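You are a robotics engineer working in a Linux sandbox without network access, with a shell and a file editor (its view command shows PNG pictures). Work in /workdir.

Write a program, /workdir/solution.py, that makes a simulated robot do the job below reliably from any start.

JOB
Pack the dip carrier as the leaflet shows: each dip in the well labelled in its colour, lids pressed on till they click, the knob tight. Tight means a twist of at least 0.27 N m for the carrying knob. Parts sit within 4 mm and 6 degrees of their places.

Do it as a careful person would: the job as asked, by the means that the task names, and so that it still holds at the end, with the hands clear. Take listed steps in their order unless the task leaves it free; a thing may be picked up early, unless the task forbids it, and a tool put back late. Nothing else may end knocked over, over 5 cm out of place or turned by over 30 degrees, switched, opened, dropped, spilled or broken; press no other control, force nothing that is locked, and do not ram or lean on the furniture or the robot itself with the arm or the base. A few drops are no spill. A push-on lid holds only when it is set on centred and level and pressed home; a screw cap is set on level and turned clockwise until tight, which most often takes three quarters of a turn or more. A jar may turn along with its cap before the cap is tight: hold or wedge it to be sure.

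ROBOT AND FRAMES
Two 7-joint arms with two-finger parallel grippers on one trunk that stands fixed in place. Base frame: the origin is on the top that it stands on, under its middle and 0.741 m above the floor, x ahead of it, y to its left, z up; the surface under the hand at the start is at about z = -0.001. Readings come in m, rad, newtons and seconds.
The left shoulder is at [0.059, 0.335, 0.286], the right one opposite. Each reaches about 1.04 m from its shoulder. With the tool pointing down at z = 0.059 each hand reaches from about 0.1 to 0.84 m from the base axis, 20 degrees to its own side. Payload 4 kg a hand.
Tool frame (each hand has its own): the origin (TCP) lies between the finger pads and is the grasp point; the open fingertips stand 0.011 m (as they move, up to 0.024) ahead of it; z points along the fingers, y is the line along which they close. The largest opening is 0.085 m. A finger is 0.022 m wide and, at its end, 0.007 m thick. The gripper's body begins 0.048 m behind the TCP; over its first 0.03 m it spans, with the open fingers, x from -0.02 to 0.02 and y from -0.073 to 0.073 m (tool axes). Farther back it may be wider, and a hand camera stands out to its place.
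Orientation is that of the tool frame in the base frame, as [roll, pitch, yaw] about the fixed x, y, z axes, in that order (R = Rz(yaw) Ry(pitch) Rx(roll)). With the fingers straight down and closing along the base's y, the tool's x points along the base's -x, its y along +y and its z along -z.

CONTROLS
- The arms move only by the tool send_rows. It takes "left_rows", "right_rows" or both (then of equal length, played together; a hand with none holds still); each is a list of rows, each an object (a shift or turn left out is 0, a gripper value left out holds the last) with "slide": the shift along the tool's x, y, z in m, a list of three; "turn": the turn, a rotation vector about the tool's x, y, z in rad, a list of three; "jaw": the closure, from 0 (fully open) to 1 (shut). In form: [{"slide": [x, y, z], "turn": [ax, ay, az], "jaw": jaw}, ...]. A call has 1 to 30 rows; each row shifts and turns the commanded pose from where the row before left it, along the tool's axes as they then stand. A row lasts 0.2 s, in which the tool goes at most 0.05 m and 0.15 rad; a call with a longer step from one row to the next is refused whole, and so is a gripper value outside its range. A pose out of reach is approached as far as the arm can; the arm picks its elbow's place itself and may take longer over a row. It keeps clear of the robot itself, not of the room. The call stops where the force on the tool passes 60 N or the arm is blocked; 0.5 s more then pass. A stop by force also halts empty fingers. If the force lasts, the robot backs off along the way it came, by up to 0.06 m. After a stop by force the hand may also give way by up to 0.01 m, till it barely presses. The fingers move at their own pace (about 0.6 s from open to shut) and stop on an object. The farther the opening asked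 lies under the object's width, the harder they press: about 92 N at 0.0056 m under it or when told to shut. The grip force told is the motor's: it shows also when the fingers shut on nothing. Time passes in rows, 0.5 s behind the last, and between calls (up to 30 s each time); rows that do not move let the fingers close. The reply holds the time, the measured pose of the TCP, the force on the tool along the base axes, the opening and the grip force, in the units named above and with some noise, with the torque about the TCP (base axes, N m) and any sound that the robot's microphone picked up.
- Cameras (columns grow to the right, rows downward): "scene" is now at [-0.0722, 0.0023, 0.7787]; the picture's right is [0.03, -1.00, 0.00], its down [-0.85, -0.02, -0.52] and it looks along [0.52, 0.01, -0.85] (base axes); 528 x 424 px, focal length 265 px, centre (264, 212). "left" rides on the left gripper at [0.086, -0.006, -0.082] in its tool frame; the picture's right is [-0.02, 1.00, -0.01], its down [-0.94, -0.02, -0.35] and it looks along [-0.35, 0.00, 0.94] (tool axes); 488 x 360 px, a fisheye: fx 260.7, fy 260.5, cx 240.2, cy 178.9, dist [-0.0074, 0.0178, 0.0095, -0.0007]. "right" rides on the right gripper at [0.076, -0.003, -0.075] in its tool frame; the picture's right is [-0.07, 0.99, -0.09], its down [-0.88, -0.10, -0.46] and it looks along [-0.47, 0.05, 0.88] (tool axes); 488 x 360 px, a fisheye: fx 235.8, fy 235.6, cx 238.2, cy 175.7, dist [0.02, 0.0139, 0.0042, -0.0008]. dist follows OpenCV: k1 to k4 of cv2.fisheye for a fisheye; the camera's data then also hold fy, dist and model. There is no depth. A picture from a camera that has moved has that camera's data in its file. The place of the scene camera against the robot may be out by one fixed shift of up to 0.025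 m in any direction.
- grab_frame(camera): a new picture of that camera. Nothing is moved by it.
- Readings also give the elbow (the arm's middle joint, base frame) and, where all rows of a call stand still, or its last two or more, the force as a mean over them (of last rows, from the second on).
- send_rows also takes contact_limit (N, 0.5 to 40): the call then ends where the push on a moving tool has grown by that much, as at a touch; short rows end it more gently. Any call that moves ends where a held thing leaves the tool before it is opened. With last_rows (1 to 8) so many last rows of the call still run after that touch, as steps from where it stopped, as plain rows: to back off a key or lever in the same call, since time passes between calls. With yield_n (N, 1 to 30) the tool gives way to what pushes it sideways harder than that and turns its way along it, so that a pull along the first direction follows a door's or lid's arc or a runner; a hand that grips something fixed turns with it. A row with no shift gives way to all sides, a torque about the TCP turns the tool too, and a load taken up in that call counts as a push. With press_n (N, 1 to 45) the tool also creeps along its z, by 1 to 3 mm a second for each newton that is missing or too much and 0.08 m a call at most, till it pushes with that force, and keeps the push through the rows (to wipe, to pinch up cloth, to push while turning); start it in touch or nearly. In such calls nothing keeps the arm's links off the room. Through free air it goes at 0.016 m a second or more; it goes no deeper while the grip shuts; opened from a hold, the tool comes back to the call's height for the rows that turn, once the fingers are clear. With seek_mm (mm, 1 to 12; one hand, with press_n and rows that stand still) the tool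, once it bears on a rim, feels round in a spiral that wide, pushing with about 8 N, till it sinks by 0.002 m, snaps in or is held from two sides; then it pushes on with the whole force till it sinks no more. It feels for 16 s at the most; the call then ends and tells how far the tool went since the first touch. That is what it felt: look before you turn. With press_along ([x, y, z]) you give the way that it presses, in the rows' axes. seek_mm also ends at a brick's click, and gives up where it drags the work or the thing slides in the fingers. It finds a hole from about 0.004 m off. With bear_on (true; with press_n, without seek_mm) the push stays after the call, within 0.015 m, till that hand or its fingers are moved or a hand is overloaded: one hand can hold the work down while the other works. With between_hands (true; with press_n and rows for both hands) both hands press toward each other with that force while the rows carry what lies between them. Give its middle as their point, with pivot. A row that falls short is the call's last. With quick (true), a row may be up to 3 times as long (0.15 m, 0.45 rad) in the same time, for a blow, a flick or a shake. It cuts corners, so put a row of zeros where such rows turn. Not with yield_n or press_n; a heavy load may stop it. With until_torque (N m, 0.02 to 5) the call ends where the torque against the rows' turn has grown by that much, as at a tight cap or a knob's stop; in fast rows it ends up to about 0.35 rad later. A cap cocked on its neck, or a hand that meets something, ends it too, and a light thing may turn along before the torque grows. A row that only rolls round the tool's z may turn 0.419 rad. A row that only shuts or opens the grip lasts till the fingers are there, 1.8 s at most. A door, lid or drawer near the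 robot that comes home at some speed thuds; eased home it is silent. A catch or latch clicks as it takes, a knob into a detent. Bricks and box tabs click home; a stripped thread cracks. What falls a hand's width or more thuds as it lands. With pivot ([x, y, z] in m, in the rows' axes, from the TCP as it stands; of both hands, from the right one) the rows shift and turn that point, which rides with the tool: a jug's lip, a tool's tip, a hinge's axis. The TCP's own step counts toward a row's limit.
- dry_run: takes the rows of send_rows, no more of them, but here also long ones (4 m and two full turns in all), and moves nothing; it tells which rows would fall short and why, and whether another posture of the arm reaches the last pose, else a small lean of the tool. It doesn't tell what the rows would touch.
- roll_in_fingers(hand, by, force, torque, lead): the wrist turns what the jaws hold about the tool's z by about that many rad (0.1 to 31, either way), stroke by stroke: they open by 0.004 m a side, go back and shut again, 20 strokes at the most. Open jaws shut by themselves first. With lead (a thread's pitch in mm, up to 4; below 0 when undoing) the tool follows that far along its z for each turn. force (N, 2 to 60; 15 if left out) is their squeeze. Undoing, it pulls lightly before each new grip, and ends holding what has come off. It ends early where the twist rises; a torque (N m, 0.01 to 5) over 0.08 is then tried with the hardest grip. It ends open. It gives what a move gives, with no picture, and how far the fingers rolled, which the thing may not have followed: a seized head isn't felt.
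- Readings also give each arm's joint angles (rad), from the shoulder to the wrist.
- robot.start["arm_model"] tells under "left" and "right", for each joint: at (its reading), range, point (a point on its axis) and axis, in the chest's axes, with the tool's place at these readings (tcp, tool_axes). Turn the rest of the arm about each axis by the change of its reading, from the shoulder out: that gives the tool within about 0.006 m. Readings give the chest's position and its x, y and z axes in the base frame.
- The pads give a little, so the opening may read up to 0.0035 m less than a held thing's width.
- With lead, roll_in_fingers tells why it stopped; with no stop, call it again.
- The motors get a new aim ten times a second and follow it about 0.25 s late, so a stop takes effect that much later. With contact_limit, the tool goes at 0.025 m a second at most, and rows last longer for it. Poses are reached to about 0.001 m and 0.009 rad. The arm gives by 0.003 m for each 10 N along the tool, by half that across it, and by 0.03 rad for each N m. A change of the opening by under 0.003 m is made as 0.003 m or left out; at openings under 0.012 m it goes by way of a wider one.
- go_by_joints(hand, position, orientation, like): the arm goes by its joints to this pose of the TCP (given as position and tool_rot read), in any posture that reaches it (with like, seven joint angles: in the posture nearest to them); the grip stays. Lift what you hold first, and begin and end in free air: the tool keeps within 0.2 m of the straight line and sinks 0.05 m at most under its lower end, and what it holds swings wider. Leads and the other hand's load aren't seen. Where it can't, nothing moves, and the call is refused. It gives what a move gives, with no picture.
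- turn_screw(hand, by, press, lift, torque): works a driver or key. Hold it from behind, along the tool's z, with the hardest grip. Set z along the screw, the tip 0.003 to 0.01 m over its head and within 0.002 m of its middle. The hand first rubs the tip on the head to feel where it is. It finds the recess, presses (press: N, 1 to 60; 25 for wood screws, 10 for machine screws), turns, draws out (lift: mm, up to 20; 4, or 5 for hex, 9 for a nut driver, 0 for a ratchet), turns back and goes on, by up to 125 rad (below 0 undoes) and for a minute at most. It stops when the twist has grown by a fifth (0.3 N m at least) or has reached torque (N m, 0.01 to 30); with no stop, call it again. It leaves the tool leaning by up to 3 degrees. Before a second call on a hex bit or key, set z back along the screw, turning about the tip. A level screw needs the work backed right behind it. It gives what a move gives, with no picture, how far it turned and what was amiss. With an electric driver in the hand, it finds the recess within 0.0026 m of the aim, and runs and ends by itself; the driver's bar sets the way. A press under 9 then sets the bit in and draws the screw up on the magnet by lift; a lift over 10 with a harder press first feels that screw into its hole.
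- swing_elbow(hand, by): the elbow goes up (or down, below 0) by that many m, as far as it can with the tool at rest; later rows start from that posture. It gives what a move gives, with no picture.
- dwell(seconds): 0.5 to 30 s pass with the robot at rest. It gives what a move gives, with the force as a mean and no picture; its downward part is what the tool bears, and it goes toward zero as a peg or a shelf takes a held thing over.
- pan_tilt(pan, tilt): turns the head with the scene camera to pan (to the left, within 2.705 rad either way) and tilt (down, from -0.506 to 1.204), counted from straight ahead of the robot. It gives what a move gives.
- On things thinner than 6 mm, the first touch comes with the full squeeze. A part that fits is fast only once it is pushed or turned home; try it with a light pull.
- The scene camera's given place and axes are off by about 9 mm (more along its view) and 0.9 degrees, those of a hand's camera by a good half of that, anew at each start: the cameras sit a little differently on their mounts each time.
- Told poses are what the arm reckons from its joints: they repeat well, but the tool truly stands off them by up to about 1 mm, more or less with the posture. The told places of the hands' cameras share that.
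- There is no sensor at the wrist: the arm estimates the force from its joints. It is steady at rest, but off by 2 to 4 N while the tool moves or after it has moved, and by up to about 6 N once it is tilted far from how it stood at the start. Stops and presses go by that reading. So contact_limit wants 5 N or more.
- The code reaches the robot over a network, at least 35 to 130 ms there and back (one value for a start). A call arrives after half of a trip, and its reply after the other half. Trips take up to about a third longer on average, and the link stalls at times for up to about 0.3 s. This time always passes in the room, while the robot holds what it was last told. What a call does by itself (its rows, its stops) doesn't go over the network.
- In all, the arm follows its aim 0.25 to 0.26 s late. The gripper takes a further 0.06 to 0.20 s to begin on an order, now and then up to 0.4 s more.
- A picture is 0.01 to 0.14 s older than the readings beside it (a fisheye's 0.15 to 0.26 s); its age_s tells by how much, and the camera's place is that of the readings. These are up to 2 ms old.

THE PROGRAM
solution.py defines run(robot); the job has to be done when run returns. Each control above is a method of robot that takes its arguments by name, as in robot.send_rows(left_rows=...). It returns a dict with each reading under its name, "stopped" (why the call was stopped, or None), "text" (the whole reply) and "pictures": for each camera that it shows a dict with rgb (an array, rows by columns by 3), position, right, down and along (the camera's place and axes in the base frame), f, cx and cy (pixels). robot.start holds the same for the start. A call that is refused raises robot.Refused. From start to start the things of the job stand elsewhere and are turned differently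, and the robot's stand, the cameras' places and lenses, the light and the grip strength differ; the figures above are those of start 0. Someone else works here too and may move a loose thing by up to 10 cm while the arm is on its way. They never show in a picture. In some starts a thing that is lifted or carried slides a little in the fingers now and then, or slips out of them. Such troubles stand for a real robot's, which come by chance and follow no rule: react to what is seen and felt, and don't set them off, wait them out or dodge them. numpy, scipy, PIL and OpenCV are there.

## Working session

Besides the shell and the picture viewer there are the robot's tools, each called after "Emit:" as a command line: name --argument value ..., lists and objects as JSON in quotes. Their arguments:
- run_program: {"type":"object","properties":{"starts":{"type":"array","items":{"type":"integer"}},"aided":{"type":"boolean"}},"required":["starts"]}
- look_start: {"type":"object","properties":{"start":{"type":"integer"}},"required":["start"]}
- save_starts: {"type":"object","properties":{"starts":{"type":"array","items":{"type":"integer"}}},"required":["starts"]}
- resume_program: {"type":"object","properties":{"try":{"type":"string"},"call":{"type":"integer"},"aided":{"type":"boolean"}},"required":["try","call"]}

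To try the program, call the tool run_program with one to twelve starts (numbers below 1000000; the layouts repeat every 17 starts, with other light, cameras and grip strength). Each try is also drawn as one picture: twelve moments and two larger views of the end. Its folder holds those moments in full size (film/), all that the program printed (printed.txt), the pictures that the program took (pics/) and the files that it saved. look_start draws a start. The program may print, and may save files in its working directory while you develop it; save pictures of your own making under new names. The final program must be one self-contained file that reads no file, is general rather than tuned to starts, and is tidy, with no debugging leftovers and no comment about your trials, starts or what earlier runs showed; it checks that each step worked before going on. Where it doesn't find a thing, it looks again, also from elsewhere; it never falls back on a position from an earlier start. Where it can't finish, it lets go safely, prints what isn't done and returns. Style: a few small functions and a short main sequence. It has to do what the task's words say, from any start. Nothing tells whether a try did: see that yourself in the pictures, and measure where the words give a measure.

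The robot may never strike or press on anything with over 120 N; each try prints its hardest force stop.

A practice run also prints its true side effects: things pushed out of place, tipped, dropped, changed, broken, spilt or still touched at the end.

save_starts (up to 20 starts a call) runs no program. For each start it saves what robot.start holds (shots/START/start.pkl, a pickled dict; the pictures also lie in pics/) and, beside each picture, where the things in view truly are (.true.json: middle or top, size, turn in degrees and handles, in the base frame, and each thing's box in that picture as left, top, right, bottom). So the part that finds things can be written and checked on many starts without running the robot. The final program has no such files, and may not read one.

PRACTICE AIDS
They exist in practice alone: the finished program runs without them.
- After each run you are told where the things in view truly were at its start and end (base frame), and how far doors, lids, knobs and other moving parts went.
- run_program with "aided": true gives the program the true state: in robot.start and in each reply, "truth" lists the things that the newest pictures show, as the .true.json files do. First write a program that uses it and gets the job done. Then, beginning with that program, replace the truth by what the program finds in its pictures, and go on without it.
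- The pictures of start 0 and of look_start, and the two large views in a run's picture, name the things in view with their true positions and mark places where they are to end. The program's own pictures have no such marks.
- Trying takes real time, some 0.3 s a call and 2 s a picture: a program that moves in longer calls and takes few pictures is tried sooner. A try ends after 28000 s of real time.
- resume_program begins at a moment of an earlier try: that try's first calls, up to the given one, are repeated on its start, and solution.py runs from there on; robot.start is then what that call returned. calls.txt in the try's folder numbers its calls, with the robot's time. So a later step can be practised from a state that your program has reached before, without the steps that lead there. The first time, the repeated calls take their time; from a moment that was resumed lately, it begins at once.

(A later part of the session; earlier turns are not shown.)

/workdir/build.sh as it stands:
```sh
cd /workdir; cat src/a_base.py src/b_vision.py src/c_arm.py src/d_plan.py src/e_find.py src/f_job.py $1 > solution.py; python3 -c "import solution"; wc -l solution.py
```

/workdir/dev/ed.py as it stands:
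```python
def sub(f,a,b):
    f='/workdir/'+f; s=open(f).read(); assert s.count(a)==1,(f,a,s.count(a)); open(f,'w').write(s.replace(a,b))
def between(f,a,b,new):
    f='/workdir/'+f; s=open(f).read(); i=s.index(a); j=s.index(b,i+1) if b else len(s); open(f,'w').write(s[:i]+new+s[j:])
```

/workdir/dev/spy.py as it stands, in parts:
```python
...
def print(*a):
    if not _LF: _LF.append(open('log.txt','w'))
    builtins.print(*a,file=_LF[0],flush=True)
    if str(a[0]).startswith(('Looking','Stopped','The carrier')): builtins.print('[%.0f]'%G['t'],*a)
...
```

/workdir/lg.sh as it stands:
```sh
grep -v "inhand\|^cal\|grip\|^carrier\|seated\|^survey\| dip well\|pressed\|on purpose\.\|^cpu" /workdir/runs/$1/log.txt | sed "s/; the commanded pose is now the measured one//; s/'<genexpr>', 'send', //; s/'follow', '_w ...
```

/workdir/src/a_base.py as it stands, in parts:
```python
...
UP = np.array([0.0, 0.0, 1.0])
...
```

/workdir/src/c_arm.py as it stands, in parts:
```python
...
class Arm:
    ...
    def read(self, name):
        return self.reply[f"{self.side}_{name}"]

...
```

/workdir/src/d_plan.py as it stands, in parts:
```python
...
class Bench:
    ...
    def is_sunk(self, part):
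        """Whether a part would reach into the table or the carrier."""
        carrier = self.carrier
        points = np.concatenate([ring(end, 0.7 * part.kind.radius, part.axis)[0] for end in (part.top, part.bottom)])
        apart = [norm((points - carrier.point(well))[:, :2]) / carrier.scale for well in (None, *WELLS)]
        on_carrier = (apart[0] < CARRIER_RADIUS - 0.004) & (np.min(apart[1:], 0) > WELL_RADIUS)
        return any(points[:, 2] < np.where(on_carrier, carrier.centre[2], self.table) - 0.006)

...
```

View /tmp/m2001.png

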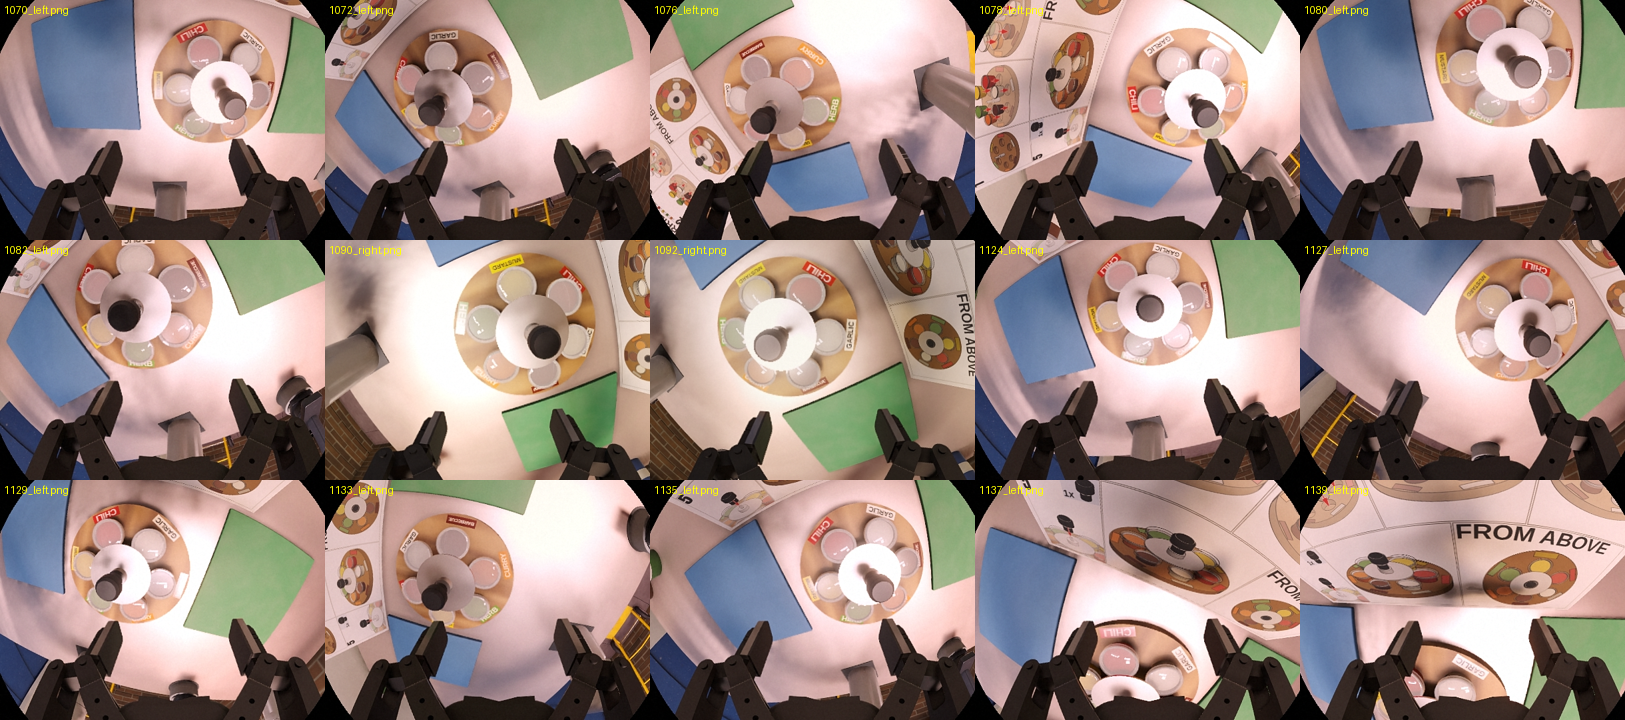

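```bash
cd /workdir && python3 - <<'EOF'
exec(open('/workdir/dev/ed.py').read())
sub('src/d_plan.py','''        """Whether a part would reach into the table or the carrier."""
        carrier = self.carrier
''','''        """Whether a part would reach into the table, the carrier or the leaflet, on which parts are pictured."""
        carrier, offset = self.carrier, part.top - self.middle
        if offset @ self.back > 0.19 and abs(offset @ np.cross(UP, self.back)) < 0.15:
            return True
''')
EOF
cat dev/spy.py; cat lgs.sh; sh build.sh dev/spy.py
```

```text
# ======== dev logging wrapper
import pickle, sys, traceback, time
np.set_printoptions(precision=4, suppress=True, linewidth=200)
import builtins
_LF=[]
def print(*a):
    if not _LF: _LF.append(open('log.txt','w'))
    builtins.print(*a,file=_LF[0],flush=True)
    if str(a[0]).startswith(('Looking','Stopped','The carrier')): builtins.print('[%.0f]'%G['t'],*a)
LOG=[]; G={'truth':None,'t':0,'n':0}
def _stack():
    f=sys._getframe(2); n=[]
    while f:
        if f.f_code.co_name not in('<listcomp>','picture','look','w','run','_init','pack_one','pack_next','<module>'): n.append(f.f_code.co_name)
        if f.f_code.co_name=='run': break
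        f=f.f_back
    return n
_vi=View.__init__
def _init(s,pic,arm):
    _vi(s,pic,arm); d=dict(pic); d.update(tag='<'.join(_stack()[:2]),hand=arm.side,p=arm.pose[0],R=arm.pose[1],width=arm.read('grip_width'),q=arm.read('joint angles'),truth=G['truth'],mount=arm.mount.copy(),carrier=G['B'].carrier and vars(G['B'].carrier).copy(),call=G['n'])
    s.i=len(LOG); LOG.append(d); s.d=d
View.__init__=_init
_bi=Bench.__init__
def _b(s,r): _bi(s,r); G['B']=s
Bench.__init__=_b
class Spy:
    def __init__(s,r): s.r=r; s.start=r.start; s.Refused=r.Refused
    def __getattr__(s,n):
        def f(**k):
            o=getattr(s.r,n)(**k); G['n']+=1
            if n=='grab_frame': G['truth']=o.get('truth')
            else:
                G['t']=o['time_s']; B=G.get('B'); G['gbj']=G.get('gbj',0)+(n=='go_by_joints')
                if B and B.back is not None:
                    for h in('left','right'):
                        e=o[h+'_elbow']-B.middle; G['el']=np.maximum(G.get('el',0),[abs(e@np.cross(UP,B.back)),e@B.back,abs(o[h+'_joint angles'][2])])
                ex=[l[:170] for l in o['text'].split('\n') if not l.startswith(('time_s','left_','right_','chest','head','left joints','right joints')) and 'asked' not in l]
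                if ex and ex!=['heard: snap']: print('   [%.0f s call %d]'%(o['time_s'],G['n']),ex,_stack()[:6])
            return o
        return f
def _terr(part):
    T=[t for t in G['truth'] or [] if t['name'].endswith({'dip':' dip','lid':'dip lid','keeper disc':'disc','knob':'knob'}[part.kind.name])]
    if not T: return ''
    c=part.top-part.axis*part.kind.height*part.scale/2; t=min(T,key=lambda t:norm(c-t['centre']))
    return '%s err %s tilt %d'%(t['name'][:7],((c-t['centre'])*1e3).round(1),t['tilt'])
def _tilt(a): return round(float(np.degrees(np.arccos(min(a[2],1)))),1)
def _wrap(name,after):
    fn=globals()[name]
    def w(*a,**k):
        r=fn(*a,**k); after(r,*a,**k); return r
    globals()[name]=w
_wrap('calibrate',lambda r,views,c:print('cal',views[0].arm.side,r,views[0].arm.mount))
_wrap('find_carrier',lambda r,b,*a,**k:print('carrier',b.carrier))
_ps=lambda P:[(p.kind.name[:3],*(p.top*1e3).astype(int).tolist(),round(float(p.support),2),int(_tilt(p.axis))) for p in P]
def _sp(r,b,V,kinds,m,half,st):
    V[-1].d.update(mid=m,known=[(p.kind.name,p.top,p.axis) for p in b.loose],packed=[(p.kind.name,p.top,p.well) for p in b.packed])
    if r or half>0.2: print('survey' if half>0.2 else '     STRAYS','v%d'%len(LOG),m[:2],_ps(r))
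_wrap('standing_parts',_sp)
_wrap('fallen_parts',lambda r,*a:print('   fallen',[(_ps([p])[0],_terr(p)[8:]) for p in r]))
_wrap('put_down',lambda r,b,p,arm,h:print('[%.0f c%d] put down'%(G['t'],G['n']),arm.side,p.top,'short %.1f'%(G['short']*1e3)))
_wrap('hand_over',lambda r,*a:print('[%.0f c%d] handed over'%(G['t'],G['n']),'short %.1f'%(G['short']*1e3)))
_wrap('reach_round',lambda r,b,p,st,*a:print('[%.0f c%d v%d]'%(G['t'],G['n'],len(LOG)-1),'UPTURNED'*(p.shape is UPTURNED_KNOB)+p.kind.name,'well',p.well,st.arm.side,p.top,'tilt',_tilt(p.axis),'lean %.1f cost %.1f ledge %d'%(np.arcsin(st.hold.axis[0]),st.cost,len(p.beside)),_terr(p)))
_wrap('grip',lambda r,arm,p:print('     grip %.1f mm %.1f N'%((p.width-arm.read('grip_width'))*1e3,arm.read('gripper_force'))))
def _sh(r,view,part,hold):
    p,A=view.arm.pose; view.d['hold']=(hold.offset,hold.axis)
    print('     inhand',((r.offset-hold.offset)*1e3).round(1),'deg',np.degrees(np.cross(hold.axis,r.axis)).round(1),'before:',_terr(replace(part,top=p+A@hold.offset,axis=A@hold.axis))[8:],'after:',_terr(replace(part,top=p+A@r.offset,axis=A@r.axis))[8:])
_wrap('seen_hold',_sh)
_fd=Arm.feel
def _f(s,by,*a):
    r=_fd(s,by,*a); G['short']=by-r; return r
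Arm.feel=_f
_wrap('set_on',lambda r,b,p,*a:G.update(seat=G['short']*1e3-{POT:2,LID:4}.get(p.kind,5),sF=a[0].read('force')[2],sc=b.clicked))
def _is(r,b,p):
    if norm(p.top-b.seat(p))<0.03: print('     seated',r,'contact %.1f'%G.get('seat',99),((p.top-b.seat(p))*1e3).round(1),_tilt(p.axis),_terr(p))
_wrap('is_seated',_is)
_bo=Arm.back_off
def _o(s,by): G['F']=s.read('force'); G['z']=s.pose[0][2]; return _bo(s,by)
Arm.back_off=_o
_wrap('press_home',lambda r,b,arm,lid:print('     pressed',G['F'],'seat %.1f F %.1f early %d depth %.1f'%(G['seat'],G['sF'],G['sc'],(lid.top[2]+0.0248-G['z'])*1e3)))
_fo=Arm.follow
def _w(s,*a,**k):
    r=_fo(s,*a,**k)
    if 'until_torque' in k: G['F']=(s.read('force'),s.read('ft_torque')[2])
    return r
Arm.follow=_w
def _wr(r,arm,*a):
    T=arm.robot.grab_frame(camera=arm.side).get('truth') or []; g=lambda n:[t for t in T if t['name'].endswith(n)]
    print('     wring %.2f'%r,G.pop('w',[]),*[('rel',(c['yaw']-k['yaw'])%360,'carrier',c['yaw'],c['centre'][:2]) for c in g('carrier') for k in g('knob')])
_wrap('wring',_wr)
_wrap('brace_carrier',lambda r,b,arm:print('[%.0f c%d] braced'%(G['t'],G['n']),arm.side,arm.read('force'),'short %.1f'%(G['short']*1e3)))
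_ro=Arm.roll
def _s(s,*a,**k):
    r=_ro(s,*a,**k)
    if sys._getframe(1).f_code.co_name=='wring': G.setdefault('w',[]).append(s.read('ft_torque')[2])
    return r
Arm.roll=_s
_pn=pack_next; STATES=[]
def pack_next(b,kind):
    e=lambda P:[dict(vars(p),shape=[*KINDS,UPTURNED_KNOB,TOPPLED_KNOB].index(p.shape)) for p in P]
    STATES.append(pickle.dumps(dict(call=G['n'],kind=kind.name,carrier=vars(b.carrier),labels=b.labels,middle=b.middle,back=b.back,boards=[b.boards[k] for k in KINDS],homes=e(b.homes),loose=e(b.loose),packed=e(b.packed),arms=[(a.mount,a.parked) for a in b.arms])))
    pickle.dump(STATES,open('states.pkl','wb'))
    return _pn(b,kind)
_run=run
def run(robot):
    try: _run(Spy(robot))
    finally: pickle.dump(LOG,open('views.pkl','wb')); print('cpu %.0f'%time.process_time(),'elbow aside/back/j3',G.get('el'),'resets',G.get('gbj'))
cd /workdir; for d in runs/$1_*; do echo "== $d"; sh lg.sh $(basename $d) 190 | grep -v "tilt 0.0 lean -\?0.[0-9] cost [0-3]\.[0-9] .*tilt 0$\|fallen \[\]\|braced\|wring\|^The carrier\|'back_off'"; done
1558 solution.py
```

Emit:
run_program --starts '[2001,46,47]' --aided true

```text
start 2001: the program ran to its end; ended at 977 s after 610 calls; force stops 0; side effects: none; picture: runs/069_start2001/film.png
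truly, at the start (base frame, m): dip carrier middle [0.394, 0.228, 0.038], turned -4.0 degrees; barbecue dip middle [0.412, 0.603, 0.027], turned 51.0 degrees; garlic dip middle [0.317, 0.415, 0.027], turned -35.0 degrees; chili dip middle [0.324, 0.532, 0.027], turned 165.0 degrees; mustard dip middle [0.416, 0.529, 0.027], turned -147.0 degrees; herb dip middle [0.542, 0.569, 0.027], turned -109.0 degrees; curry dip middle [0.398, 0.421, 0.027], turned 171.0 degrees; keeper disc middle [0.534, 0.452, 0.017], turned -155.0 degrees; dip lid middle [0.286, 0.047, 0.014], turned 47.0 degrees; dip lid middle [0.276, -0.038, 0.014], turned -144.0 degrees; dip lid middle [0.275, -0.13, 0.014], turned 50.0 degrees; dip lid middle [0.39, 0.016, 0.014], turned -62.0 degrees; dip lid middle [0.339, -0.159, 0.014], turned 1.0 degrees; dip lid middle [0.483, -0.15, 0.014], turned -102.0 degrees; carrying knob middle [0.482, -0.085, 0.029], turned -167.0 degrees; dip lid board middle [0.408, -0.053, 0.004], turned -95.0 degrees
truly, at the end (base frame, m): dip carrier middle [0.396, 0.233, 0.038], turned -4.0 degrees; barbecue dip middle [0.391, 0.16, 0.023], turned -30.0 degrees; garlic dip middle [0.458, 0.191, 0.023], turned -51.0 degrees; chili dip middle [0.462, 0.264, 0.023], turned 118.0 degrees; mustard dip middle [0.402, 0.305, 0.023], turned 148.0 degrees; herb dip middle [0.336, 0.273, 0.023], turned -176.0 degrees; curry dip middle [0.33, 0.2, 0.023], turned 155.0 degrees; keeper disc middle [0.396, 0.232, 0.054], turned 39.0 degrees; dip lid middle [0.336, 0.273, 0.04], turned 32.0 degrees; dip lid middle [0.391, 0.16, 0.04], turned -104.0 degrees; dip lid middle [0.462, 0.264, 0.04], turned -177.0 degrees; dip lid middle [0.33, 0.2, 0.04], turned -9.0 degrees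; dip lid middle [0.402, 0.305, 0.04], turned -26.0 degrees; dip lid middle [0.458, 0.191, 0.04], turned -79.0 degrees; carrying knob middle [0.396, 0.233, 0.083], turned 171.0 degrees; dip lid board middle [0.408, -0.053, 0.004], turned -95.0 degrees
[974] The carrier is packed and its knob is tight.

start 46: the program ran to its end; ended at 1009 s after 611 calls; force stops 0; side effects: none; picture: runs/069_start46/film.png
truly, at the start (base frame, m): dip carrier middle [0.394, 0.228, 0.038], turned -4.0 degrees; barbecue dip middle [0.412, 0.603, 0.027], turned 51.0 degrees; garlic dip middle [0.317, 0.415, 0.027], turned -35.0 degrees; chili dip middle [0.324, 0.532, 0.027], turned 165.0 degrees; mustard dip middle [0.416, 0.529, 0.027], turned -147.0 degrees; herb dip middle [0.542, 0.569, 0.027], turned -109.0 degrees; curry dip middle [0.398, 0.421, 0.027], turned 171.0 degrees; keeper disc middle [0.534, 0.452, 0.017], turned -155.0 degrees; dip lid middle [0.285, 0.047, 0.014], turned 47.0 degrees; dip lid middle [0.276, -0.038, 0.014], turned -144.0 degrees; dip lid middle [0.275, -0.13, 0.014], turned 50.0 degrees; dip lid middle [0.39, 0.016, 0.014], turned -62.0 degrees; dip lid middle [0.339, -0.159, 0.014], turned 1.0 degrees; dip lid middle [0.483, -0.15, 0.014], turned -102.0 degrees; carrying knob middle [0.482, -0.085, 0.029], turned -167.0 degrees; dip pot board middle [0.444, 0.505, 0.004], turned -93.0 degrees
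truly, at the end (base frame, m): dip carrier middle [0.394, 0.228, 0.038], turned -4.0 degrees; barbecue dip middle [0.389, 0.155, 0.023], turned -47.0 degrees; garlic dip middle [0.455, 0.187, 0.023], turned -95.0 degrees; chili dip middle [0.46, 0.26, 0.023], turned 120.0 degrees; mustard dip middle [0.4, 0.302, 0.023], turned 130.0 degrees; herb dip middle [0.334, 0.27, 0.023], turned -168.0 degrees; curry dip middle [0.328, 0.196, 0.023], turned -174.0 degrees; keeper disc middle [0.394, 0.227, 0.054], turned 40.0 degrees; dip lid middle [0.455, 0.187, 0.04], turned 32.0 degrees; dip lid middle [0.334, 0.27, 0.04], turned -152.0 degrees; dip lid middle [0.46, 0.26, 0.04], turned -175.0 degrees; dip lid middle [0.389, 0.155, 0.04], turned -47.0 degrees; dip lid middle [0.328, 0.196, 0.04], turned 85.0 degrees; dip lid middle [0.4, 0.302, 0.04], turned -147.0 degrees; carrying knob middle [0.394, 0.228, 0.083], turned 179.0 degrees; dip lid board middle [0.408, -0.053, 0.004], turned -95.0 degrees
[1006] The carrier is packed and its knob is tight.

start 47: the program ran to its end; ended at 1182 s after 673 calls; force stops 0; side effects: none; picture: runs/069_start47/film.png
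truly, at the start (base frame, m): dip carrier middle [0.419, -0.108, 0.034], turned -48.0 degrees; barbecue dip middle [0.282, 0.001, 0.022], turned 19.0 degrees; garlic dip middle [0.225, 0.156, 0.022], turned 105.0 degrees; chili dip middle [0.195, -0.028, 0.022], turned 28.0 degrees; mustard dip middle [0.274, 0.218, 0.022], turned 178.0 degrees; herb dip middle [0.108, 0.048, 0.022], turned 38.0 degrees; curry dip middle [0.059, 0.11, 0.012], turned 162.0 degrees; keeper disc middle [0.327, 0.11, 0.012], turned -145.0 degrees; dip lid middle [0.526, -0.368, 0.009], turned -128.0 degrees; dip lid middle [0.741, -0.21, -0.002], turned -121.0 degrees; dip lid middle [0.643, -0.451, 0.006], turned -138.0 degrees; dip lid middle [0.545, -0.228, 0.009], turned -154.0 degrees; dip lid middle [0.621, -0.327, 0.009], turned 137.0 degrees; dip lid middle [0.737, -0.382, -0.002], turned -75.0 degrees; carrying knob middle [0.604, -0.177, 0.025], turned 104.0 degrees; dip leaflet middle [0.596, 0.064, 0.126], turned -45.0 degrees
truly, at the end (base frame, m): dip carrier middle [0.395, -0.121, 0.034], turned -49.0 degrees; barbecue dip middle [0.337, -0.17, 0.018], turned -11.0 degrees; garlic dip middle [0.408, -0.196, 0.018], turned 149.0 degrees; chili dip middle [0.465, -0.145, 0.018], turned -18.0 degrees; mustard dip middle [0.452, -0.071, 0.018], turned 132.0 degrees; herb dip middle [0.38, -0.047, 0.018], turned -15.0 degrees; curry dip middle [0.323, -0.097, 0.018], turned 27.0 degrees; keeper disc middle [0.395, -0.121, 0.051], turned 155.0 degrees; dip lid middle [0.337, -0.17, 0.036], turned -136.0 degrees; dip lid middle [0.323, -0.097, 0.036], turned 68.0 degrees; dip lid middle [0.408, -0.196, 0.036], turned -71.0 degrees; dip lid middle [0.38, -0.047, 0.036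], turned -140.0 degrees; dip lid middle [0.452, -0.071, 0.036], turned -179.0 degrees; dip lid middle [0.465, -0.145, 0.036], turned -9.0 degrees; carrying knob middle [0.395, -0.121, 0.08], turned 130.0 degrees; dip pot board middle [0.235, 0.078, -0.002], turned -42.0 degrees
[414] Looking again, since the dip is not seen on its seat.
[1179] The carrier is packed and its knob is tight.
```

```bash
cd /workdir; sh lgs.sh 069 | cut -c1-220; grep -h "braced\|wring" runs/069_*/log.txt | cut -c1-200; grep -h "pressed" runs/069_*/log.txt | cut -c1-120
```

```text
== runs/069_start2001
[685 c463 v80] keeper disc left [0.5342 0.4532 0.0268] tilt 0.0 lean -0.0 cost 4.1 keeper  err [0.2 1.2 1.6] tilt 0
== runs/069_start46
== runs/069_start47
Looking again, since the dip is not seen on its seat.
   fallen [(('dip', 377, -48, 38, 0.62, 1), 'err [1.4 0.6 1.3] tilt 0')]
[604 c355 v76] lid well 4 right [ 0.6443 -0.4516  0.0122] tilt 15.2 lean 0.1 cost 0.6 dip lid err [0.3 0.4 1.1] tilt 16
   [785 s call 485] ['stopped in row 3 (right hand): the held thing left the tool'] ['move', 'line']
   [846 s call 526] ['stopped in row 4 (right hand): the held thing left the tool'] ['move', 'line']
[768 c517] braced right [-6.1, -8.1, 24.7] short 9.6
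     wring -0.13 [0.09, -0.08, -0.06, -0.05, 0.02, -0.1] ('rel', 50.0, 'carrier', -2.0, [0.394, 0.23])
     wring 0.86 [0.49, 0.75] ('rel', 181.0, 'carrier', -3.0, [0.397, 0.231])
     wring 0.80 [0.33, 0.88] ('rel', 185.0, 'carrier', -4.0, [0.396, 0.233])
[784 c522] braced right [-7.3, -3.9, 25.1] short 10.4
     wring 0.44 [0.51, 0.46, 0.52, 0.35, 0.47, 0.54] ('rel', 174.0, 'carrier', -4.0, [0.394, 0.228])
     wring 0.74 [0.7] ('rel', 176.0, 'carrier', -4.0, [0.394, 0.228])
     wring 0.81 [0.83] ('rel', 177.0, 'carrier', -4.0, [0.394, 0.228])
[950 c589] braced right [-0.8, -1.4, 24.3] short 10.3
     wring 0.56 [0.52] ('rel', 178.0, 'carrier', -49.0, [0.395, -0.121])
     wring 0.64 [0.53] ('rel', 181.0, 'carrier', -49.0, [0.395, -0.121])
     pressed [-1.8, 3.1, 21.7] seat 2.2 F 13.7 early 0 depth 4.5
     pressed [-3.7, -3.4, 14.1] seat -0.2 F 6.0 early 0 depth 3.6
     pressed [-3.8, -5.6, 29.1] seat 0.7 F 6.7 early 0 depth 3.8
     pressed [-4.1, -4.4, 19.3] seat 0.7 F 6.2 early 0 depth 4.0
     pressed [-2.2, -3.5, 15.3] seat 0.0 F 5.8 early 0 depth 1.8
     pressed [-1.9, -3.6, 16.6] seat -0.1 F 7.1 early 0 depth 2.1
     pressed [-2.6, 0.8, 8.3] seat -1.5 F 4.8 early 0 depth 2.4
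     pressed [-3.6, -3.5, 18.6] seat -0.7 F 4.9 early 0 depth 2.7
     pressed [-2.7, -2.1, 11.2] seat -1.7 F 5.3 early 0 depth 2.7
     pressed [-1.9, -0.7, 11.5] seat -0.2 F 5.3 early 0 depth 2.7
     pressed [-2.1, -1.6, 10.6] seat -1.3 F 5.4 early 0 depth 1.4
     pressed [-2.8, -1.8, 11.4] seat -0.7 F 3.8 early 0 depth 1.0
     pressed [-5.8, -4.7, 31.6] seat -0.3 F 8.4 early 0 depth 2.9
     pressed [-3.2, -0.5, 26.8] seat -0.3 F 11.1 early 0 depth 2.9
     pressed [-4.3, -3.7, 29.6] seat -0.4 F 8.6 early 0 depth 2.8
     pressed [-1.3, -3.5, 28.3] seat -0.7 F 8.1 early 0 depth 3.2
     pressed [-3.4, -4.9, 31.7] seat -0.9 F 6.9 early 0 depth 2.7
     pressed [-2.8, -3.1, 35.4] seat -1.1 F 9.9 early 0 depth 3.5
```

```bash
cd /workdir && sh build.sh && awk 'length>130' solution.py | wc -l && cp solution.py dev/solution_v3.py && tail -5 solution.py
```

```text
1450 solution.py
0
        missing = [f"{len(bench.vacant(kind))} x {kind.name}" for kind in KINDS if bench.vacant(kind)]
        print(f"Stopped, since {trouble}. Not done: {', '.join(missing)}.")
    for arm in bench.arms:
        if not arm.parked:
            arm.back_off(0.08)
```

Emit:
run_program --starts '[2004,2005,2006,2007,2008,2018]'

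```text
start 2004: the program ran to its end; ended at 1053 s after 646 calls; force stops 0; side effects: none; picture: runs/070_start2004/film.png
truly, at the start (base frame, m): dip carrier middle [0.396, -0.022, 0.037], turned -84.0 degrees; barbecue dip middle [0.243, 0.388, 0.026], turned -87.0 degrees; garlic dip middle [0.357, 0.194, 0.026], turned 179.0 degrees; chili dip middle [0.277, 0.189, 0.026], turned 33.0 degrees; mustard dip middle [0.248, 0.273, 0.026], turned -137.0 degrees; herb dip middle [0.325, 0.288, 0.026], turned 69.0 degrees; curry dip middle [0.407, 0.376, 0.026], turned -94.0 degrees; keeper disc middle [0.453, 0.218, 0.016], turned 53.0 degrees; dip lid middle [0.313, -0.205, 0.013], turned 144.0 degrees; dip lid middle [0.292, -0.296, 0.013], turned -156.0 degrees; dip lid middle [0.284, -0.414, 0.009], turned -177.0 degrees; dip lid middle [0.444, -0.203, 0.013], turned 34.0 degrees; dip lid middle [0.453, -0.297, 0.013], turned 147.0 degrees; dip lid middle [0.463, -0.415, 0.01], turned -120.0 degrees; carrying knob middle [0.532, -0.246, 0.028], turned -162.0 degrees; dip lid board middle [0.413, -0.285, 0.002], turned -87.0 degrees
truly, at the end (base frame, m): dip carrier middle [0.397, -0.021, 0.037], turned -85.0 degrees; barbecue dip middle [0.324, -0.028, 0.022], turned -125.0 degrees; garlic dip middle [0.366, -0.089, 0.022], turned 141.0 degrees; chili dip middle [0.439, -0.082, 0.022], turned 17.0 degrees; mustard dip middle [0.472, -0.014, 0.022], turned -173.0 degrees; herb dip middle [0.429, 0.046, 0.022], turned 83.0 degrees; curry dip middle [0.354, 0.039, 0.022], turned -146.0 degrees; keeper disc middle [0.397, -0.02, 0.054], turned 16.0 degrees; dip lid middle [0.324, -0.028, 0.04], turned -171.0 degrees;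 dip lid middle [0.472, -0.014, 0.04], turned -88.0 degrees; dip lid middle [0.354, 0.039, 0.04], turned -12.0 degrees; dip lid middle [0.439, -0.082, 0.04], turned 18.0 degrees; dip lid middle [0.366, -0.089, 0.04], turned 139.0 degrees; dip lid middle [0.429, 0.046, 0.04], turned -37.0 degrees; carrying knob middle [0.397, -0.021, 0.083], turned -132.0 degrees; dip leaflet middle [0.636, 0.004, 0.13], turned -87.0 degrees
The carrier is packed and its knob is tight.

start 2005: the program ran to its end; ended at 1250 s after 770 calls; force stops 0; side effects: none; picture: runs/070_start2005/film.png
truly, at the start (base frame, m): dip carrier middle [0.328, -0.062, 0.035], turned 5.0 degrees; barbecue dip middle [0.473, 0.304, 0.026], turned -158.0 degrees; garlic dip middle [0.326, 0.158, 0.026], turned 23.0 degrees; chili dip middle [0.265, 0.156, 0.026], turned -171.0 degrees; mustard dip middle [0.284, 0.255, 0.026], turned -21.0 degrees; herb dip middle [0.3, 0.339, 0.026], turned -68.0 degrees; curry dip middle [0.346, 0.34, 0.026], turned 167.0 degrees; keeper disc middle [0.438, 0.149, 0.017], turned -134.0 degrees; dip lid middle [0.405, -0.279, 0.014], turned 152.0 degrees; dip lid middle [0.198, -0.299, 0.014], turned 96.0 degrees; dip lid middle [0.197, -0.433, 0.011], turned -175.0 degrees; dip lid middle [0.329, -0.226, 0.014], turned -3.0 degrees; dip lid middle [0.37, -0.459, 0.011], turned -145.0 degrees; dip lid middle [0.29, -0.458, 0.01], turned -8.0 degrees; carrying knob middle [0.378, -0.395, 0.028], turned 168.0 degrees; dip leaflet middle [0.59, -0.078, 0.132], turned -97.0 degrees
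truly, at the end (base frame, m): dip carrier middle [0.33, -0.062, 0.035], turned 3.0 degrees; barbecue dip middle [0.334, -0.129, 0.022], turned 146.0 degrees; garlic dip middle [0.389, -0.092, 0.022], turned 46.0 degrees; chili dip middle [0.386, -0.026, 0.022], turned 142.0 degrees; mustard dip middle [0.326, 0.004, 0.022], turned -82.0 degrees; herb dip middle [0.271, -0.032, 0.022], turned -129.0 degrees; curry dip middle [0.274, -0.098, 0.022], turned 144.0 degrees; keeper disc middle [0.33, -0.062, 0.05], turned -168.0 degrees; dip lid middle [0.389, -0.092, 0.037], turned 151.0 degrees; dip lid middle [0.326, 0.004, 0.037], turned 102.0 degrees; dip lid middle [0.386, -0.026, 0.037], turned -41.0 degrees; dip lid middle [0.334, -0.129, 0.037], turned -12.0 degrees; dip lid middle [0.274, -0.098, 0.037], turned 64.0 degrees; dip lid middle [0.271, -0.032, 0.037], turned 145.0 degrees; carrying knob middle [0.33, -0.062, 0.076], turned -87.0 degrees; dip leaflet middle [0.59, -0.078, 0.132], turned -97.0 degrees
Looking again, since stopped in row 4 (right hand): the held thing left the tool; the commanded pose is now the measured one.
Looking again, since stopped in row 10 (right hand): the held thing left the tool; the commanded pose is now the measured one.
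The carrier is packed and its knob is tight.

start 2006: the program ran to its end; ended at 1195 s after 725 calls; force stops 0; side effects: none; picture: runs/070_start2006/film.png
truly, at the start (base frame, m): dip carrier middle [0.399, 0.028, 0.037], turned -76.0 degrees; barbecue dip middle [0.463, 0.404, 0.027], turned -31.0 degrees; garlic dip middle [0.249, 0.428, 0.027], turned 35.0 degrees; chili dip middle [0.338, 0.223, 0.027], turned -10.0 degrees; mustard dip middle [0.315, 0.33, 0.027], turned -86.0 degrees; herb dip middle [0.328, 0.418, 0.027], turned 71.0 degrees; curry dip middle [0.271, 0.237, 0.027], turned -93.0 degrees; keeper disc middle [0.454, 0.304, 0.018], turned 101.0 degrees; dip lid middle [0.251, -0.155, 0.012], turned 115.0 degrees; dip lid middle [0.303, -0.263, 0.015], turned -95.0 degrees; dip lid middle [0.297, -0.391, 0.013], turned 23.0 degrees; dip lid middle [0.341, -0.171, 0.015], turned -65.0 degrees; dip lid middle [0.461, -0.18, 0.015], turned -151.0 degrees; dip lid middle [0.44, -0.27, 0.015], turned 88.0 degrees; carrying knob middle [0.501, -0.306, 0.029], turned 67.0 degrees; dip lid board middle [0.399, -0.253, 0.004], turned -81.0 degrees
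truly, at the end (base frame, m): dip carrier middle [0.325, 0.024, 0.037], turned -77.0 degrees; barbecue dip middle [0.256, 0.009, 0.023], turned -78.0 degrees; garlic dip middle [0.305, -0.045, 0.023], turned -34.0 degrees; chili dip middle [0.374, -0.029, 0.023], turned -42.0 degrees; mustard dip middle [0.394, 0.041, 0.023], turned -72.0 degrees; herb dip middle [0.346, 0.091, 0.023], turned 3.0 degrees; curry dip middle [0.276, 0.075, 0.023], turned -117.0 degrees; keeper disc middle [0.325, 0.025, 0.053], turned 54.0 degrees; dip lid middle [0.276, 0.075, 0.04], turned 46.0 degrees; dip lid middle [0.394, 0.041, 0.04], turned -28.0 degrees; dip lid middle [0.346, 0.091, 0.04], turned 122.0 degrees; dip lid middle [0.256, 0.009, 0.04], turned -7.0 degrees; dip lid middle [0.305, -0.045, 0.04], turned -167.0 degrees; dip lid middle [0.374, -0.029, 0.04], turned 139.0 degrees; carrying knob middle [0.325, 0.024, 0.081], turned 113.0 degrees; dip lid board middle [0.399, -0.253, 0.004], turned -81.0 degrees
The carrier is packed and its knob is tight.

start 2007: the program ran to its end; ended at 1660 s after 1163 calls; force stops 0; side effects: none; picture: runs/070_start2007/film.png
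truly, at the start (base frame, m): dip carrier middle [0.413, 0.116, 0.029], turned -109.0 degrees; barbecue dip middle [0.535, 0.466, 0.02], turned -132.0 degrees; garlic dip middle [0.328, 0.47, 0.02], turned -82.0 degrees; chili dip middle [0.344, 0.298, 0.02], turned 71.0 degrees; mustard dip middle [0.398, 0.274, 0.02], turned -147.0 degrees; herb dip middle [0.349, 0.386, 0.02], turned -165.0 degrees; curry dip middle [0.436, 0.438, 0.02], turned 149.0 degrees; keeper disc middle [0.53, 0.317, 0.01], turned 170.0 degrees; dip lid middle [0.293, -0.093, 0.008], turned 78.0 degrees; dip lid middle [0.494, -0.26, 0.008], turned 22.0 degrees; dip lid middle [0.298, -0.222, 0.008], turned -157.0 degrees; dip lid middle [0.403, -0.082, 0.008], turned -137.0 degrees; dip lid middle [0.414, -0.18, 0.008], turned 122.0 degrees; dip lid middle [0.363, -0.249, 0.008], turned 21.0 degrees; carrying knob middle [0.484, -0.187, 0.022], turned -102.0 degrees; dip lid board middle [0.401, -0.187, -0.002], turned -95.0 degrees
truly, at the end (base frame, m): dip carrier middle [0.416, 0.12, 0.029], turned -109.0 degrees; barbecue dip middle [0.353, 0.142, 0.016], turned 159.0 degrees; garlic dip middle [0.366, 0.076, 0.016], turned -127.0 degrees; chili dip middle [0.43, 0.054, 0.016], turned 27.0 degrees; mustard dip middle [0.481, 0.098, 0.016], turned -170.0 degrees; herb dip middle [0.467, 0.164, 0.016], turned 165.0 degrees; curry dip middle [0.404, 0.186, 0.016], turned 110.0 degrees; keeper disc middle [0.416, 0.12, 0.045], turned 67.0 degrees; dip lid middle [0.366, 0.076, 0.032], turned 108.0 degrees; dip lid middle [0.481, 0.098, 0.032], turned 37.0 degrees; dip lid middle [0.404, 0.186, 0.032], turned -157.0 degrees; dip lid middle [0.43, 0.054, 0.032], turned -92.0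 degrees; dip lid middle [0.353, 0.142, 0.032], turned 159.0 degrees; dip lid middle [0.467, 0.164, 0.032], turned 118.0 degrees; carrying knob middle [0.416, 0.12, 0.071], turned 96.0 degrees; dip leaflet middle [0.663, 0.067, 0.126], turned -95.0 degrees
Looking again, since the knob does not get tight.
The carrier is packed and its knob is tight.

start 2008: the program ran to its end; ended at 1219 s after 712 calls; force stops 0; side effects: none; picture: runs/070_start2008/film.png
truly, at the start (base frame, m): dip carrier middle [0.262, 0.026, 0.038], turned -81.0 degrees; barbecue dip middle [0.154, 0.281, 0.026], turned 153.0 degrees; garlic dip middle [0.24, 0.308, 0.026], turned 89.0 degrees; chili dip middle [0.268, 0.233, 0.026], turned 83.0 degrees; mustard dip middle [0.182, 0.237, 0.026], turned 26.0 degrees; herb dip middle [0.178, 0.362, 0.026], turned -44.0 degrees; curry dip middle [0.387, 0.386, 0.026], turned -102.0 degrees; keeper disc middle [0.363, 0.257, 0.015], turned 23.0 degrees; dip lid middle [0.213, -0.18, 0.012], turned 132.0 degrees; dip lid middle [0.214, -0.253, 0.012], turned -11.0 degrees; dip lid middle [0.173, -0.359, 0.009], turned 34.0 degrees; dip lid middle [0.329, -0.168, 0.012], turned 23.0 degrees; dip lid middle [0.287, -0.233, 0.012], turned -14.0 degrees; dip lid middle [0.302, -0.373, 0.012], turned -139.0 degrees; carrying knob middle [0.375, -0.257, 0.028], turned 35.0 degrees; dip leaflet middle [0.533, 0.03, 0.13], turned -88.0 degrees
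truly, at the end (base frame, m): dip carrier middle [0.265, 0.027, 0.038], turned -82.0 degrees; barbecue dip middle [0.188, 0.017, 0.023], turned 84.0 degrees; garlic dip middle [0.236, -0.043, 0.023], turned -49.0 degrees; chili dip middle [0.313, -0.033, 0.023], turned 52.0 degrees; mustard dip middle [0.341, 0.037, 0.023], turned -65.0 degrees; herb dip middle [0.294, 0.098, 0.023], turned -59.0 degrees; curry dip middle [0.218, 0.089, 0.023], turned -178.0 degrees; keeper disc middle [0.265, 0.028, 0.056], turned 104.0 degrees; dip lid middle [0.341, 0.037, 0.041], turned 154.0 degrees; dip lid middle [0.218, 0.089, 0.041], turned 25.0 degrees; dip lid middle [0.294, 0.098, 0.041], turned 166.0 degrees; dip lid middle [0.313, -0.033, 0.041], turned 29.0 degrees; dip lid middle [0.188, 0.017, 0.041], turned 88.0 degrees; dip lid middle [0.236, -0.043, 0.041], turned -165.0 degrees; carrying knob middle [0.265, 0.027, 0.086], turned 134.0 degrees; dip leaflet middle [0.533, 0.03, 0.13], turned -88.0 degrees
Looking again, since stopped in row 8 (left hand): the held thing left the tool; the commanded pose is now the measured one.
The carrier is packed and its knob is tight.

start 2018: the program ran to its end; ended at 1109 s after 694 calls; force stops 0; side effects: none; picture: runs/070_start2018/film.png
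truly, at the start (base frame, m): dip carrier middle [0.394, 0.228, 0.038], turned -4.0 degrees; barbecue dip middle [0.412, 0.603, 0.027], turned 51.0 degrees; garlic dip middle [0.317, 0.415, 0.027], turned -35.0 degrees; chili dip middle [0.324, 0.532, 0.027], turned 165.0 degrees; mustard dip middle [0.416, 0.529, 0.027], turned -147.0 degrees; herb dip middle [0.542, 0.569, 0.027], turned -109.0 degrees; curry dip middle [0.398, 0.421, 0.027], turned 171.0 degrees; keeper disc middle [0.534, 0.452, 0.017], turned -155.0 degrees; dip lid middle [0.286, 0.047, 0.014], turned 47.0 degrees; dip lid middle [0.276, -0.038, 0.014], turned -144.0 degrees; dip lid middle [0.275, -0.13, 0.014], turned 50.0 degrees; dip lid middle [0.39, 0.016, 0.014], turned -62.0 degrees; dip lid middle [0.339, -0.159, 0.014], turned 1.0 degrees; dip lid middle [0.483, -0.15, 0.014], turned -102.0 degrees; carrying knob middle [0.482, -0.085, 0.029], turned -167.0 degrees; dip lid board middle [0.408, -0.053, 0.004], turned -95.0 degrees
truly, at the end (base frame, m): dip carrier middle [0.396, 0.228, 0.038], turned -6.0 degrees; barbecue dip middle [0.388, 0.156, 0.023], turned -49.0 degrees; garlic dip middle [0.456, 0.184, 0.023], turned -89.0 degrees; chili dip middle [0.463, 0.257, 0.023], turned 120.0 degrees; mustard dip middle [0.403, 0.3, 0.023], turned 137.0 degrees; herb dip middle [0.336, 0.27, 0.023], turned 161.0 degrees; curry dip middle [0.328, 0.199, 0.023], turned 124.0 degrees; keeper disc middle [0.396, 0.227, 0.054], turned 39.0 degrees; dip lid middle [0.328, 0.199, 0.04], turned 53.0 degrees; dip lid middle [0.403, 0.3, 0.04], turned 163.0 degrees; dip lid middle [0.463, 0.257, 0.04], turned -176.0 degrees; dip lid middle [0.388, 0.156, 0.04], turned -48.0 degrees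; dip lid middle [0.336, 0.27, 0.04], turned 23.0 degrees; dip lid middle [0.456, 0.184, 0.04], turned -80.0 degrees; carrying knob middle [0.396, 0.228, 0.083], turned 177.0 degrees; dip leaflet middle [0.669, 0.218, 0.131], turned -93.0 degrees
Looking again, since the knob is not where it was.
The carrier is packed and its knob is tight.
```

```bash
cd /workdir; python3 - <<'EOF'
L=[l.split() for l in open('runs/070_start2007/calls.txt')]
L=[l for l in L if l[0].isdigit()]
t=[float(l[1]) for l in L]
print(' '.join((f"[{l[0]}]" if l[3]!='send_rows' or int(l[0])%50==0 else '')+('G' if l[3]=='grab_frame' else 'J' if l[3]=='go_by_joints' else '%.1f'%(t[i]-t[i-1])) for i,l in enumerate(L) if i>500))
EOF
```

```text
2.8 1.5 [504]G 1.7 [506]G 2.1 [508]G 1.3 2.0 1.6 0.8 0.7 0.8 1.9 3.0 [517]G 1.1 1.2 2.1 1.2 1.0 1.0 1.6 2.6 2.6 2.0 [528]J 3.3 2.6 [531]J 2.1 [533]G 1.7 [535]G 3.0 2.6 2.2 2.7 2.8 3.0 3.6 2.2 [544]J 3.3 2.6 [547]J 2.2 [549]G [550]1.3 2.0 1.2 7.1 1.2 6.4 0.8 1.2 6.4 1.1 6.4 0.8 1.4 6.8 1.4 6.4 0.8 1.1 7.2 1.6 6.4 0.8 1.4 6.8 1.6 6.4 0.7 1.4 6.8 1.6 6.4 0.8 1.4 6.4 1.6 6.4 0.8 1.4 4.5 1.4 3.2 0.8 1.4 0.8 0.8 0.8 0.8 0.7 0.9 1.2 [600]1.4 1.2 0.8 1.1 8.4 1.6 6.4 0.8 1.2 6.8 2.0 6.4 0.7 1.6 3.8 1.4 3.2 0.8 1.2 0.8 0.7 0.8 0.8 0.8 0.8 1.4 1.4 1.6 0.7 0.9 0.8 0.8 0.8 0.8 1.2 1.3 1.9 0.8 0.8 0.8 0.8 0.8 0.8 1.3 1.4 1.4 0.8 0.8 0.8 1.2 [650]0.9 1.2 0.8 1.6 1.0 1.2 1.0 0.8 1.6 0.8 0.7 0.8 0.8 0.8 0.8 1.2 1.3 1.4 0.8 0.8 0.8 0.8 0.8 0.7 1.2 1.4 1.9 0.8 0.8 0.8 0.8 0.7 0.8 1.2 1.4 1.2 0.8 0.7 0.8 1.4 1.0 1.2 0.8 1.6 1.0 1.2 1.0 0.8 1.1 0.8 [700]0.8 0.8 0.8 0.8 0.8 1.4 1.4 1.2 0.8 1.4 1.0 1.1 1.0 0.8 1.2 1.0 0.8 0.7 1.4 1.0 1.2 0.8 0.8 0.7 0.8 0.8 0.8 1.2 1.4 2.1 0.8 0.7 0.9 0.8 0.8 0.8 1.2 1.4 1.3 0.8 0.9 0.8 0.8 0.8 0.7 1.2 1.4 1.2 0.8 1.4 [750]1.0 1.2 1.0 0.8 1.4 0.8 0.8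 0.7 0.8 0.8 0.8 1.4 1.4 1.2 0.8 1.4 1.0 1.1 1.0 1.0 1.1 0.8 1.0 0.8 0.8 0.8 0.7 1.4 1.4 1.2 0.8 0.8 0.8 0.8 0.8 0.7 1.4 1.4 1.7 0.8 0.8 0.8 0.7 0.8 0.8 1.2 1.4 1.4 0.8 0.8 [800]0.8 0.8 0.8 0.8 1.3 1.4 1.3 0.8 1.4 1.1 1.2 0.9 0.9 1.3 0.8 0.8 0.8 0.8 0.8 0.8 1.2 1.6 1.4 0.7 0.8 0.8 0.8 0.8 0.8 1.1 1.4 1.9 0.8 0.8 0.8 0.8 0.7 0.8 1.2 1.4 1.2 0.8 0.8 0.8 1.3 1.0 1.2 0.8 1.4 1.0 [850]1.2 1.0 0.8 1.4 0.8 0.8 0.7 0.8 0.8 0.8 1.2 1.4 1.2 0.8 0.7 0.8 0.8 0.8 0.8 1.2 1.3 1.7 0.8 0.8 0.8 0.8 0.9 0.8 1.3 1.4 1.2 0.8 0.8 0.8 0.8 1.1 1.2 1.2 0.8 1.4 1.1 1.2 1.0 0.8 1.2 0.7 0.8 0.8 0.8 0.8 [900]0.8 1.3 1.4 1.5 0.8 0.8 0.7 0.8 0.8 0.8 1.2 1.4 1.9 0.8 0.8 0.8 0.8 0.7 0.8 1.3 1.4 1.4 0.8 0.7 0.8 0.8 0.8 0.8 1.4 1.4 1.2 0.8 1.4 2.2 1.2 1.1 0.8 1.6 0.8 0.8 0.8 0.8 0.8 0.8 1.1 1.4 1.4 0.8 0.8 0.8 [950]0.7 0.8 0.8 1.2 1.4 1.9 0.8 0.8 0.7 0.9 0.8 0.8 1.2 1.5 1.1 0.9 1.2 0.8 1.2 0.7 1.2 1.3 1.2 0.8 1.0 1.1 0.8 0.8 0.8 0.8 0.8 0.9 1.1 1.4 1.4 0.8 0.8 0.8 0.7 0.8 0.8 1.2 1.4 1.9 0.8 0.8 0.8 0.7 0.8 0.8 [1000]1.2 1.4 1.3 0.8 0.8 0.8 0.8 1.2 1.2 1.2 0.8 1.6 1.0 1.4 0.9 0.8 1.6 0.8 0.8 0.8 0.8 0.9 0.8 1.3 1.4 1.2 0.8 0.8 0.8 0.7 0.8 0.8 1.2 1.4 1.7 0.9 0.7 0.8 0.8 0.8 0.8 1.2 1.3 1.4 0.8 0.9 0.8 0.8 0.8 1.2 [1050]1.1 1.2 0.8 1.8 3.4 2.5 [1056]J 2.8 1.6 3.6 2.7 2.2 1.6 [1063]J 3.3 2.6 [1066]J 1.6 [1068]G 2.7 1.6 [1071]G 2.0 [1073]G 2.6 2.2 [1076]G 2.0 [1078]G [1079]J 2.6 [1081]G 1.6 [1083]G 3.1 2.6 [1086]J 2.3 3.4 3.3 1.4 [1091]G 2.4 [1093]G 2.8 2.6 1.4 2.7 3.4 3.7 [1100]3.6 2.2 2.7 3.4 2.7 [1105]G 1.3 2.1 1.2 1.0 1.2 3.1 0.8 1.6 0.8 0.7 0.8 0.8 0.8 0.8 1.2 2.1 1.2 0.8 0.8 0.8 0.8 0.7 0.8 1.2 1.6 1.8 0.8 0.8 0.8 0.8 0.8 1.1 1.2 2.0 0.7 1.0 0.8 0.7 0.8 2.0 1.1 1.8 2.8 3.3 [1150]J 2.0 1.6 2.7 2.6 2.6 1.6 2.6 3.4 1.4 [1160]G 2.4 [1162]G 2.2
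```

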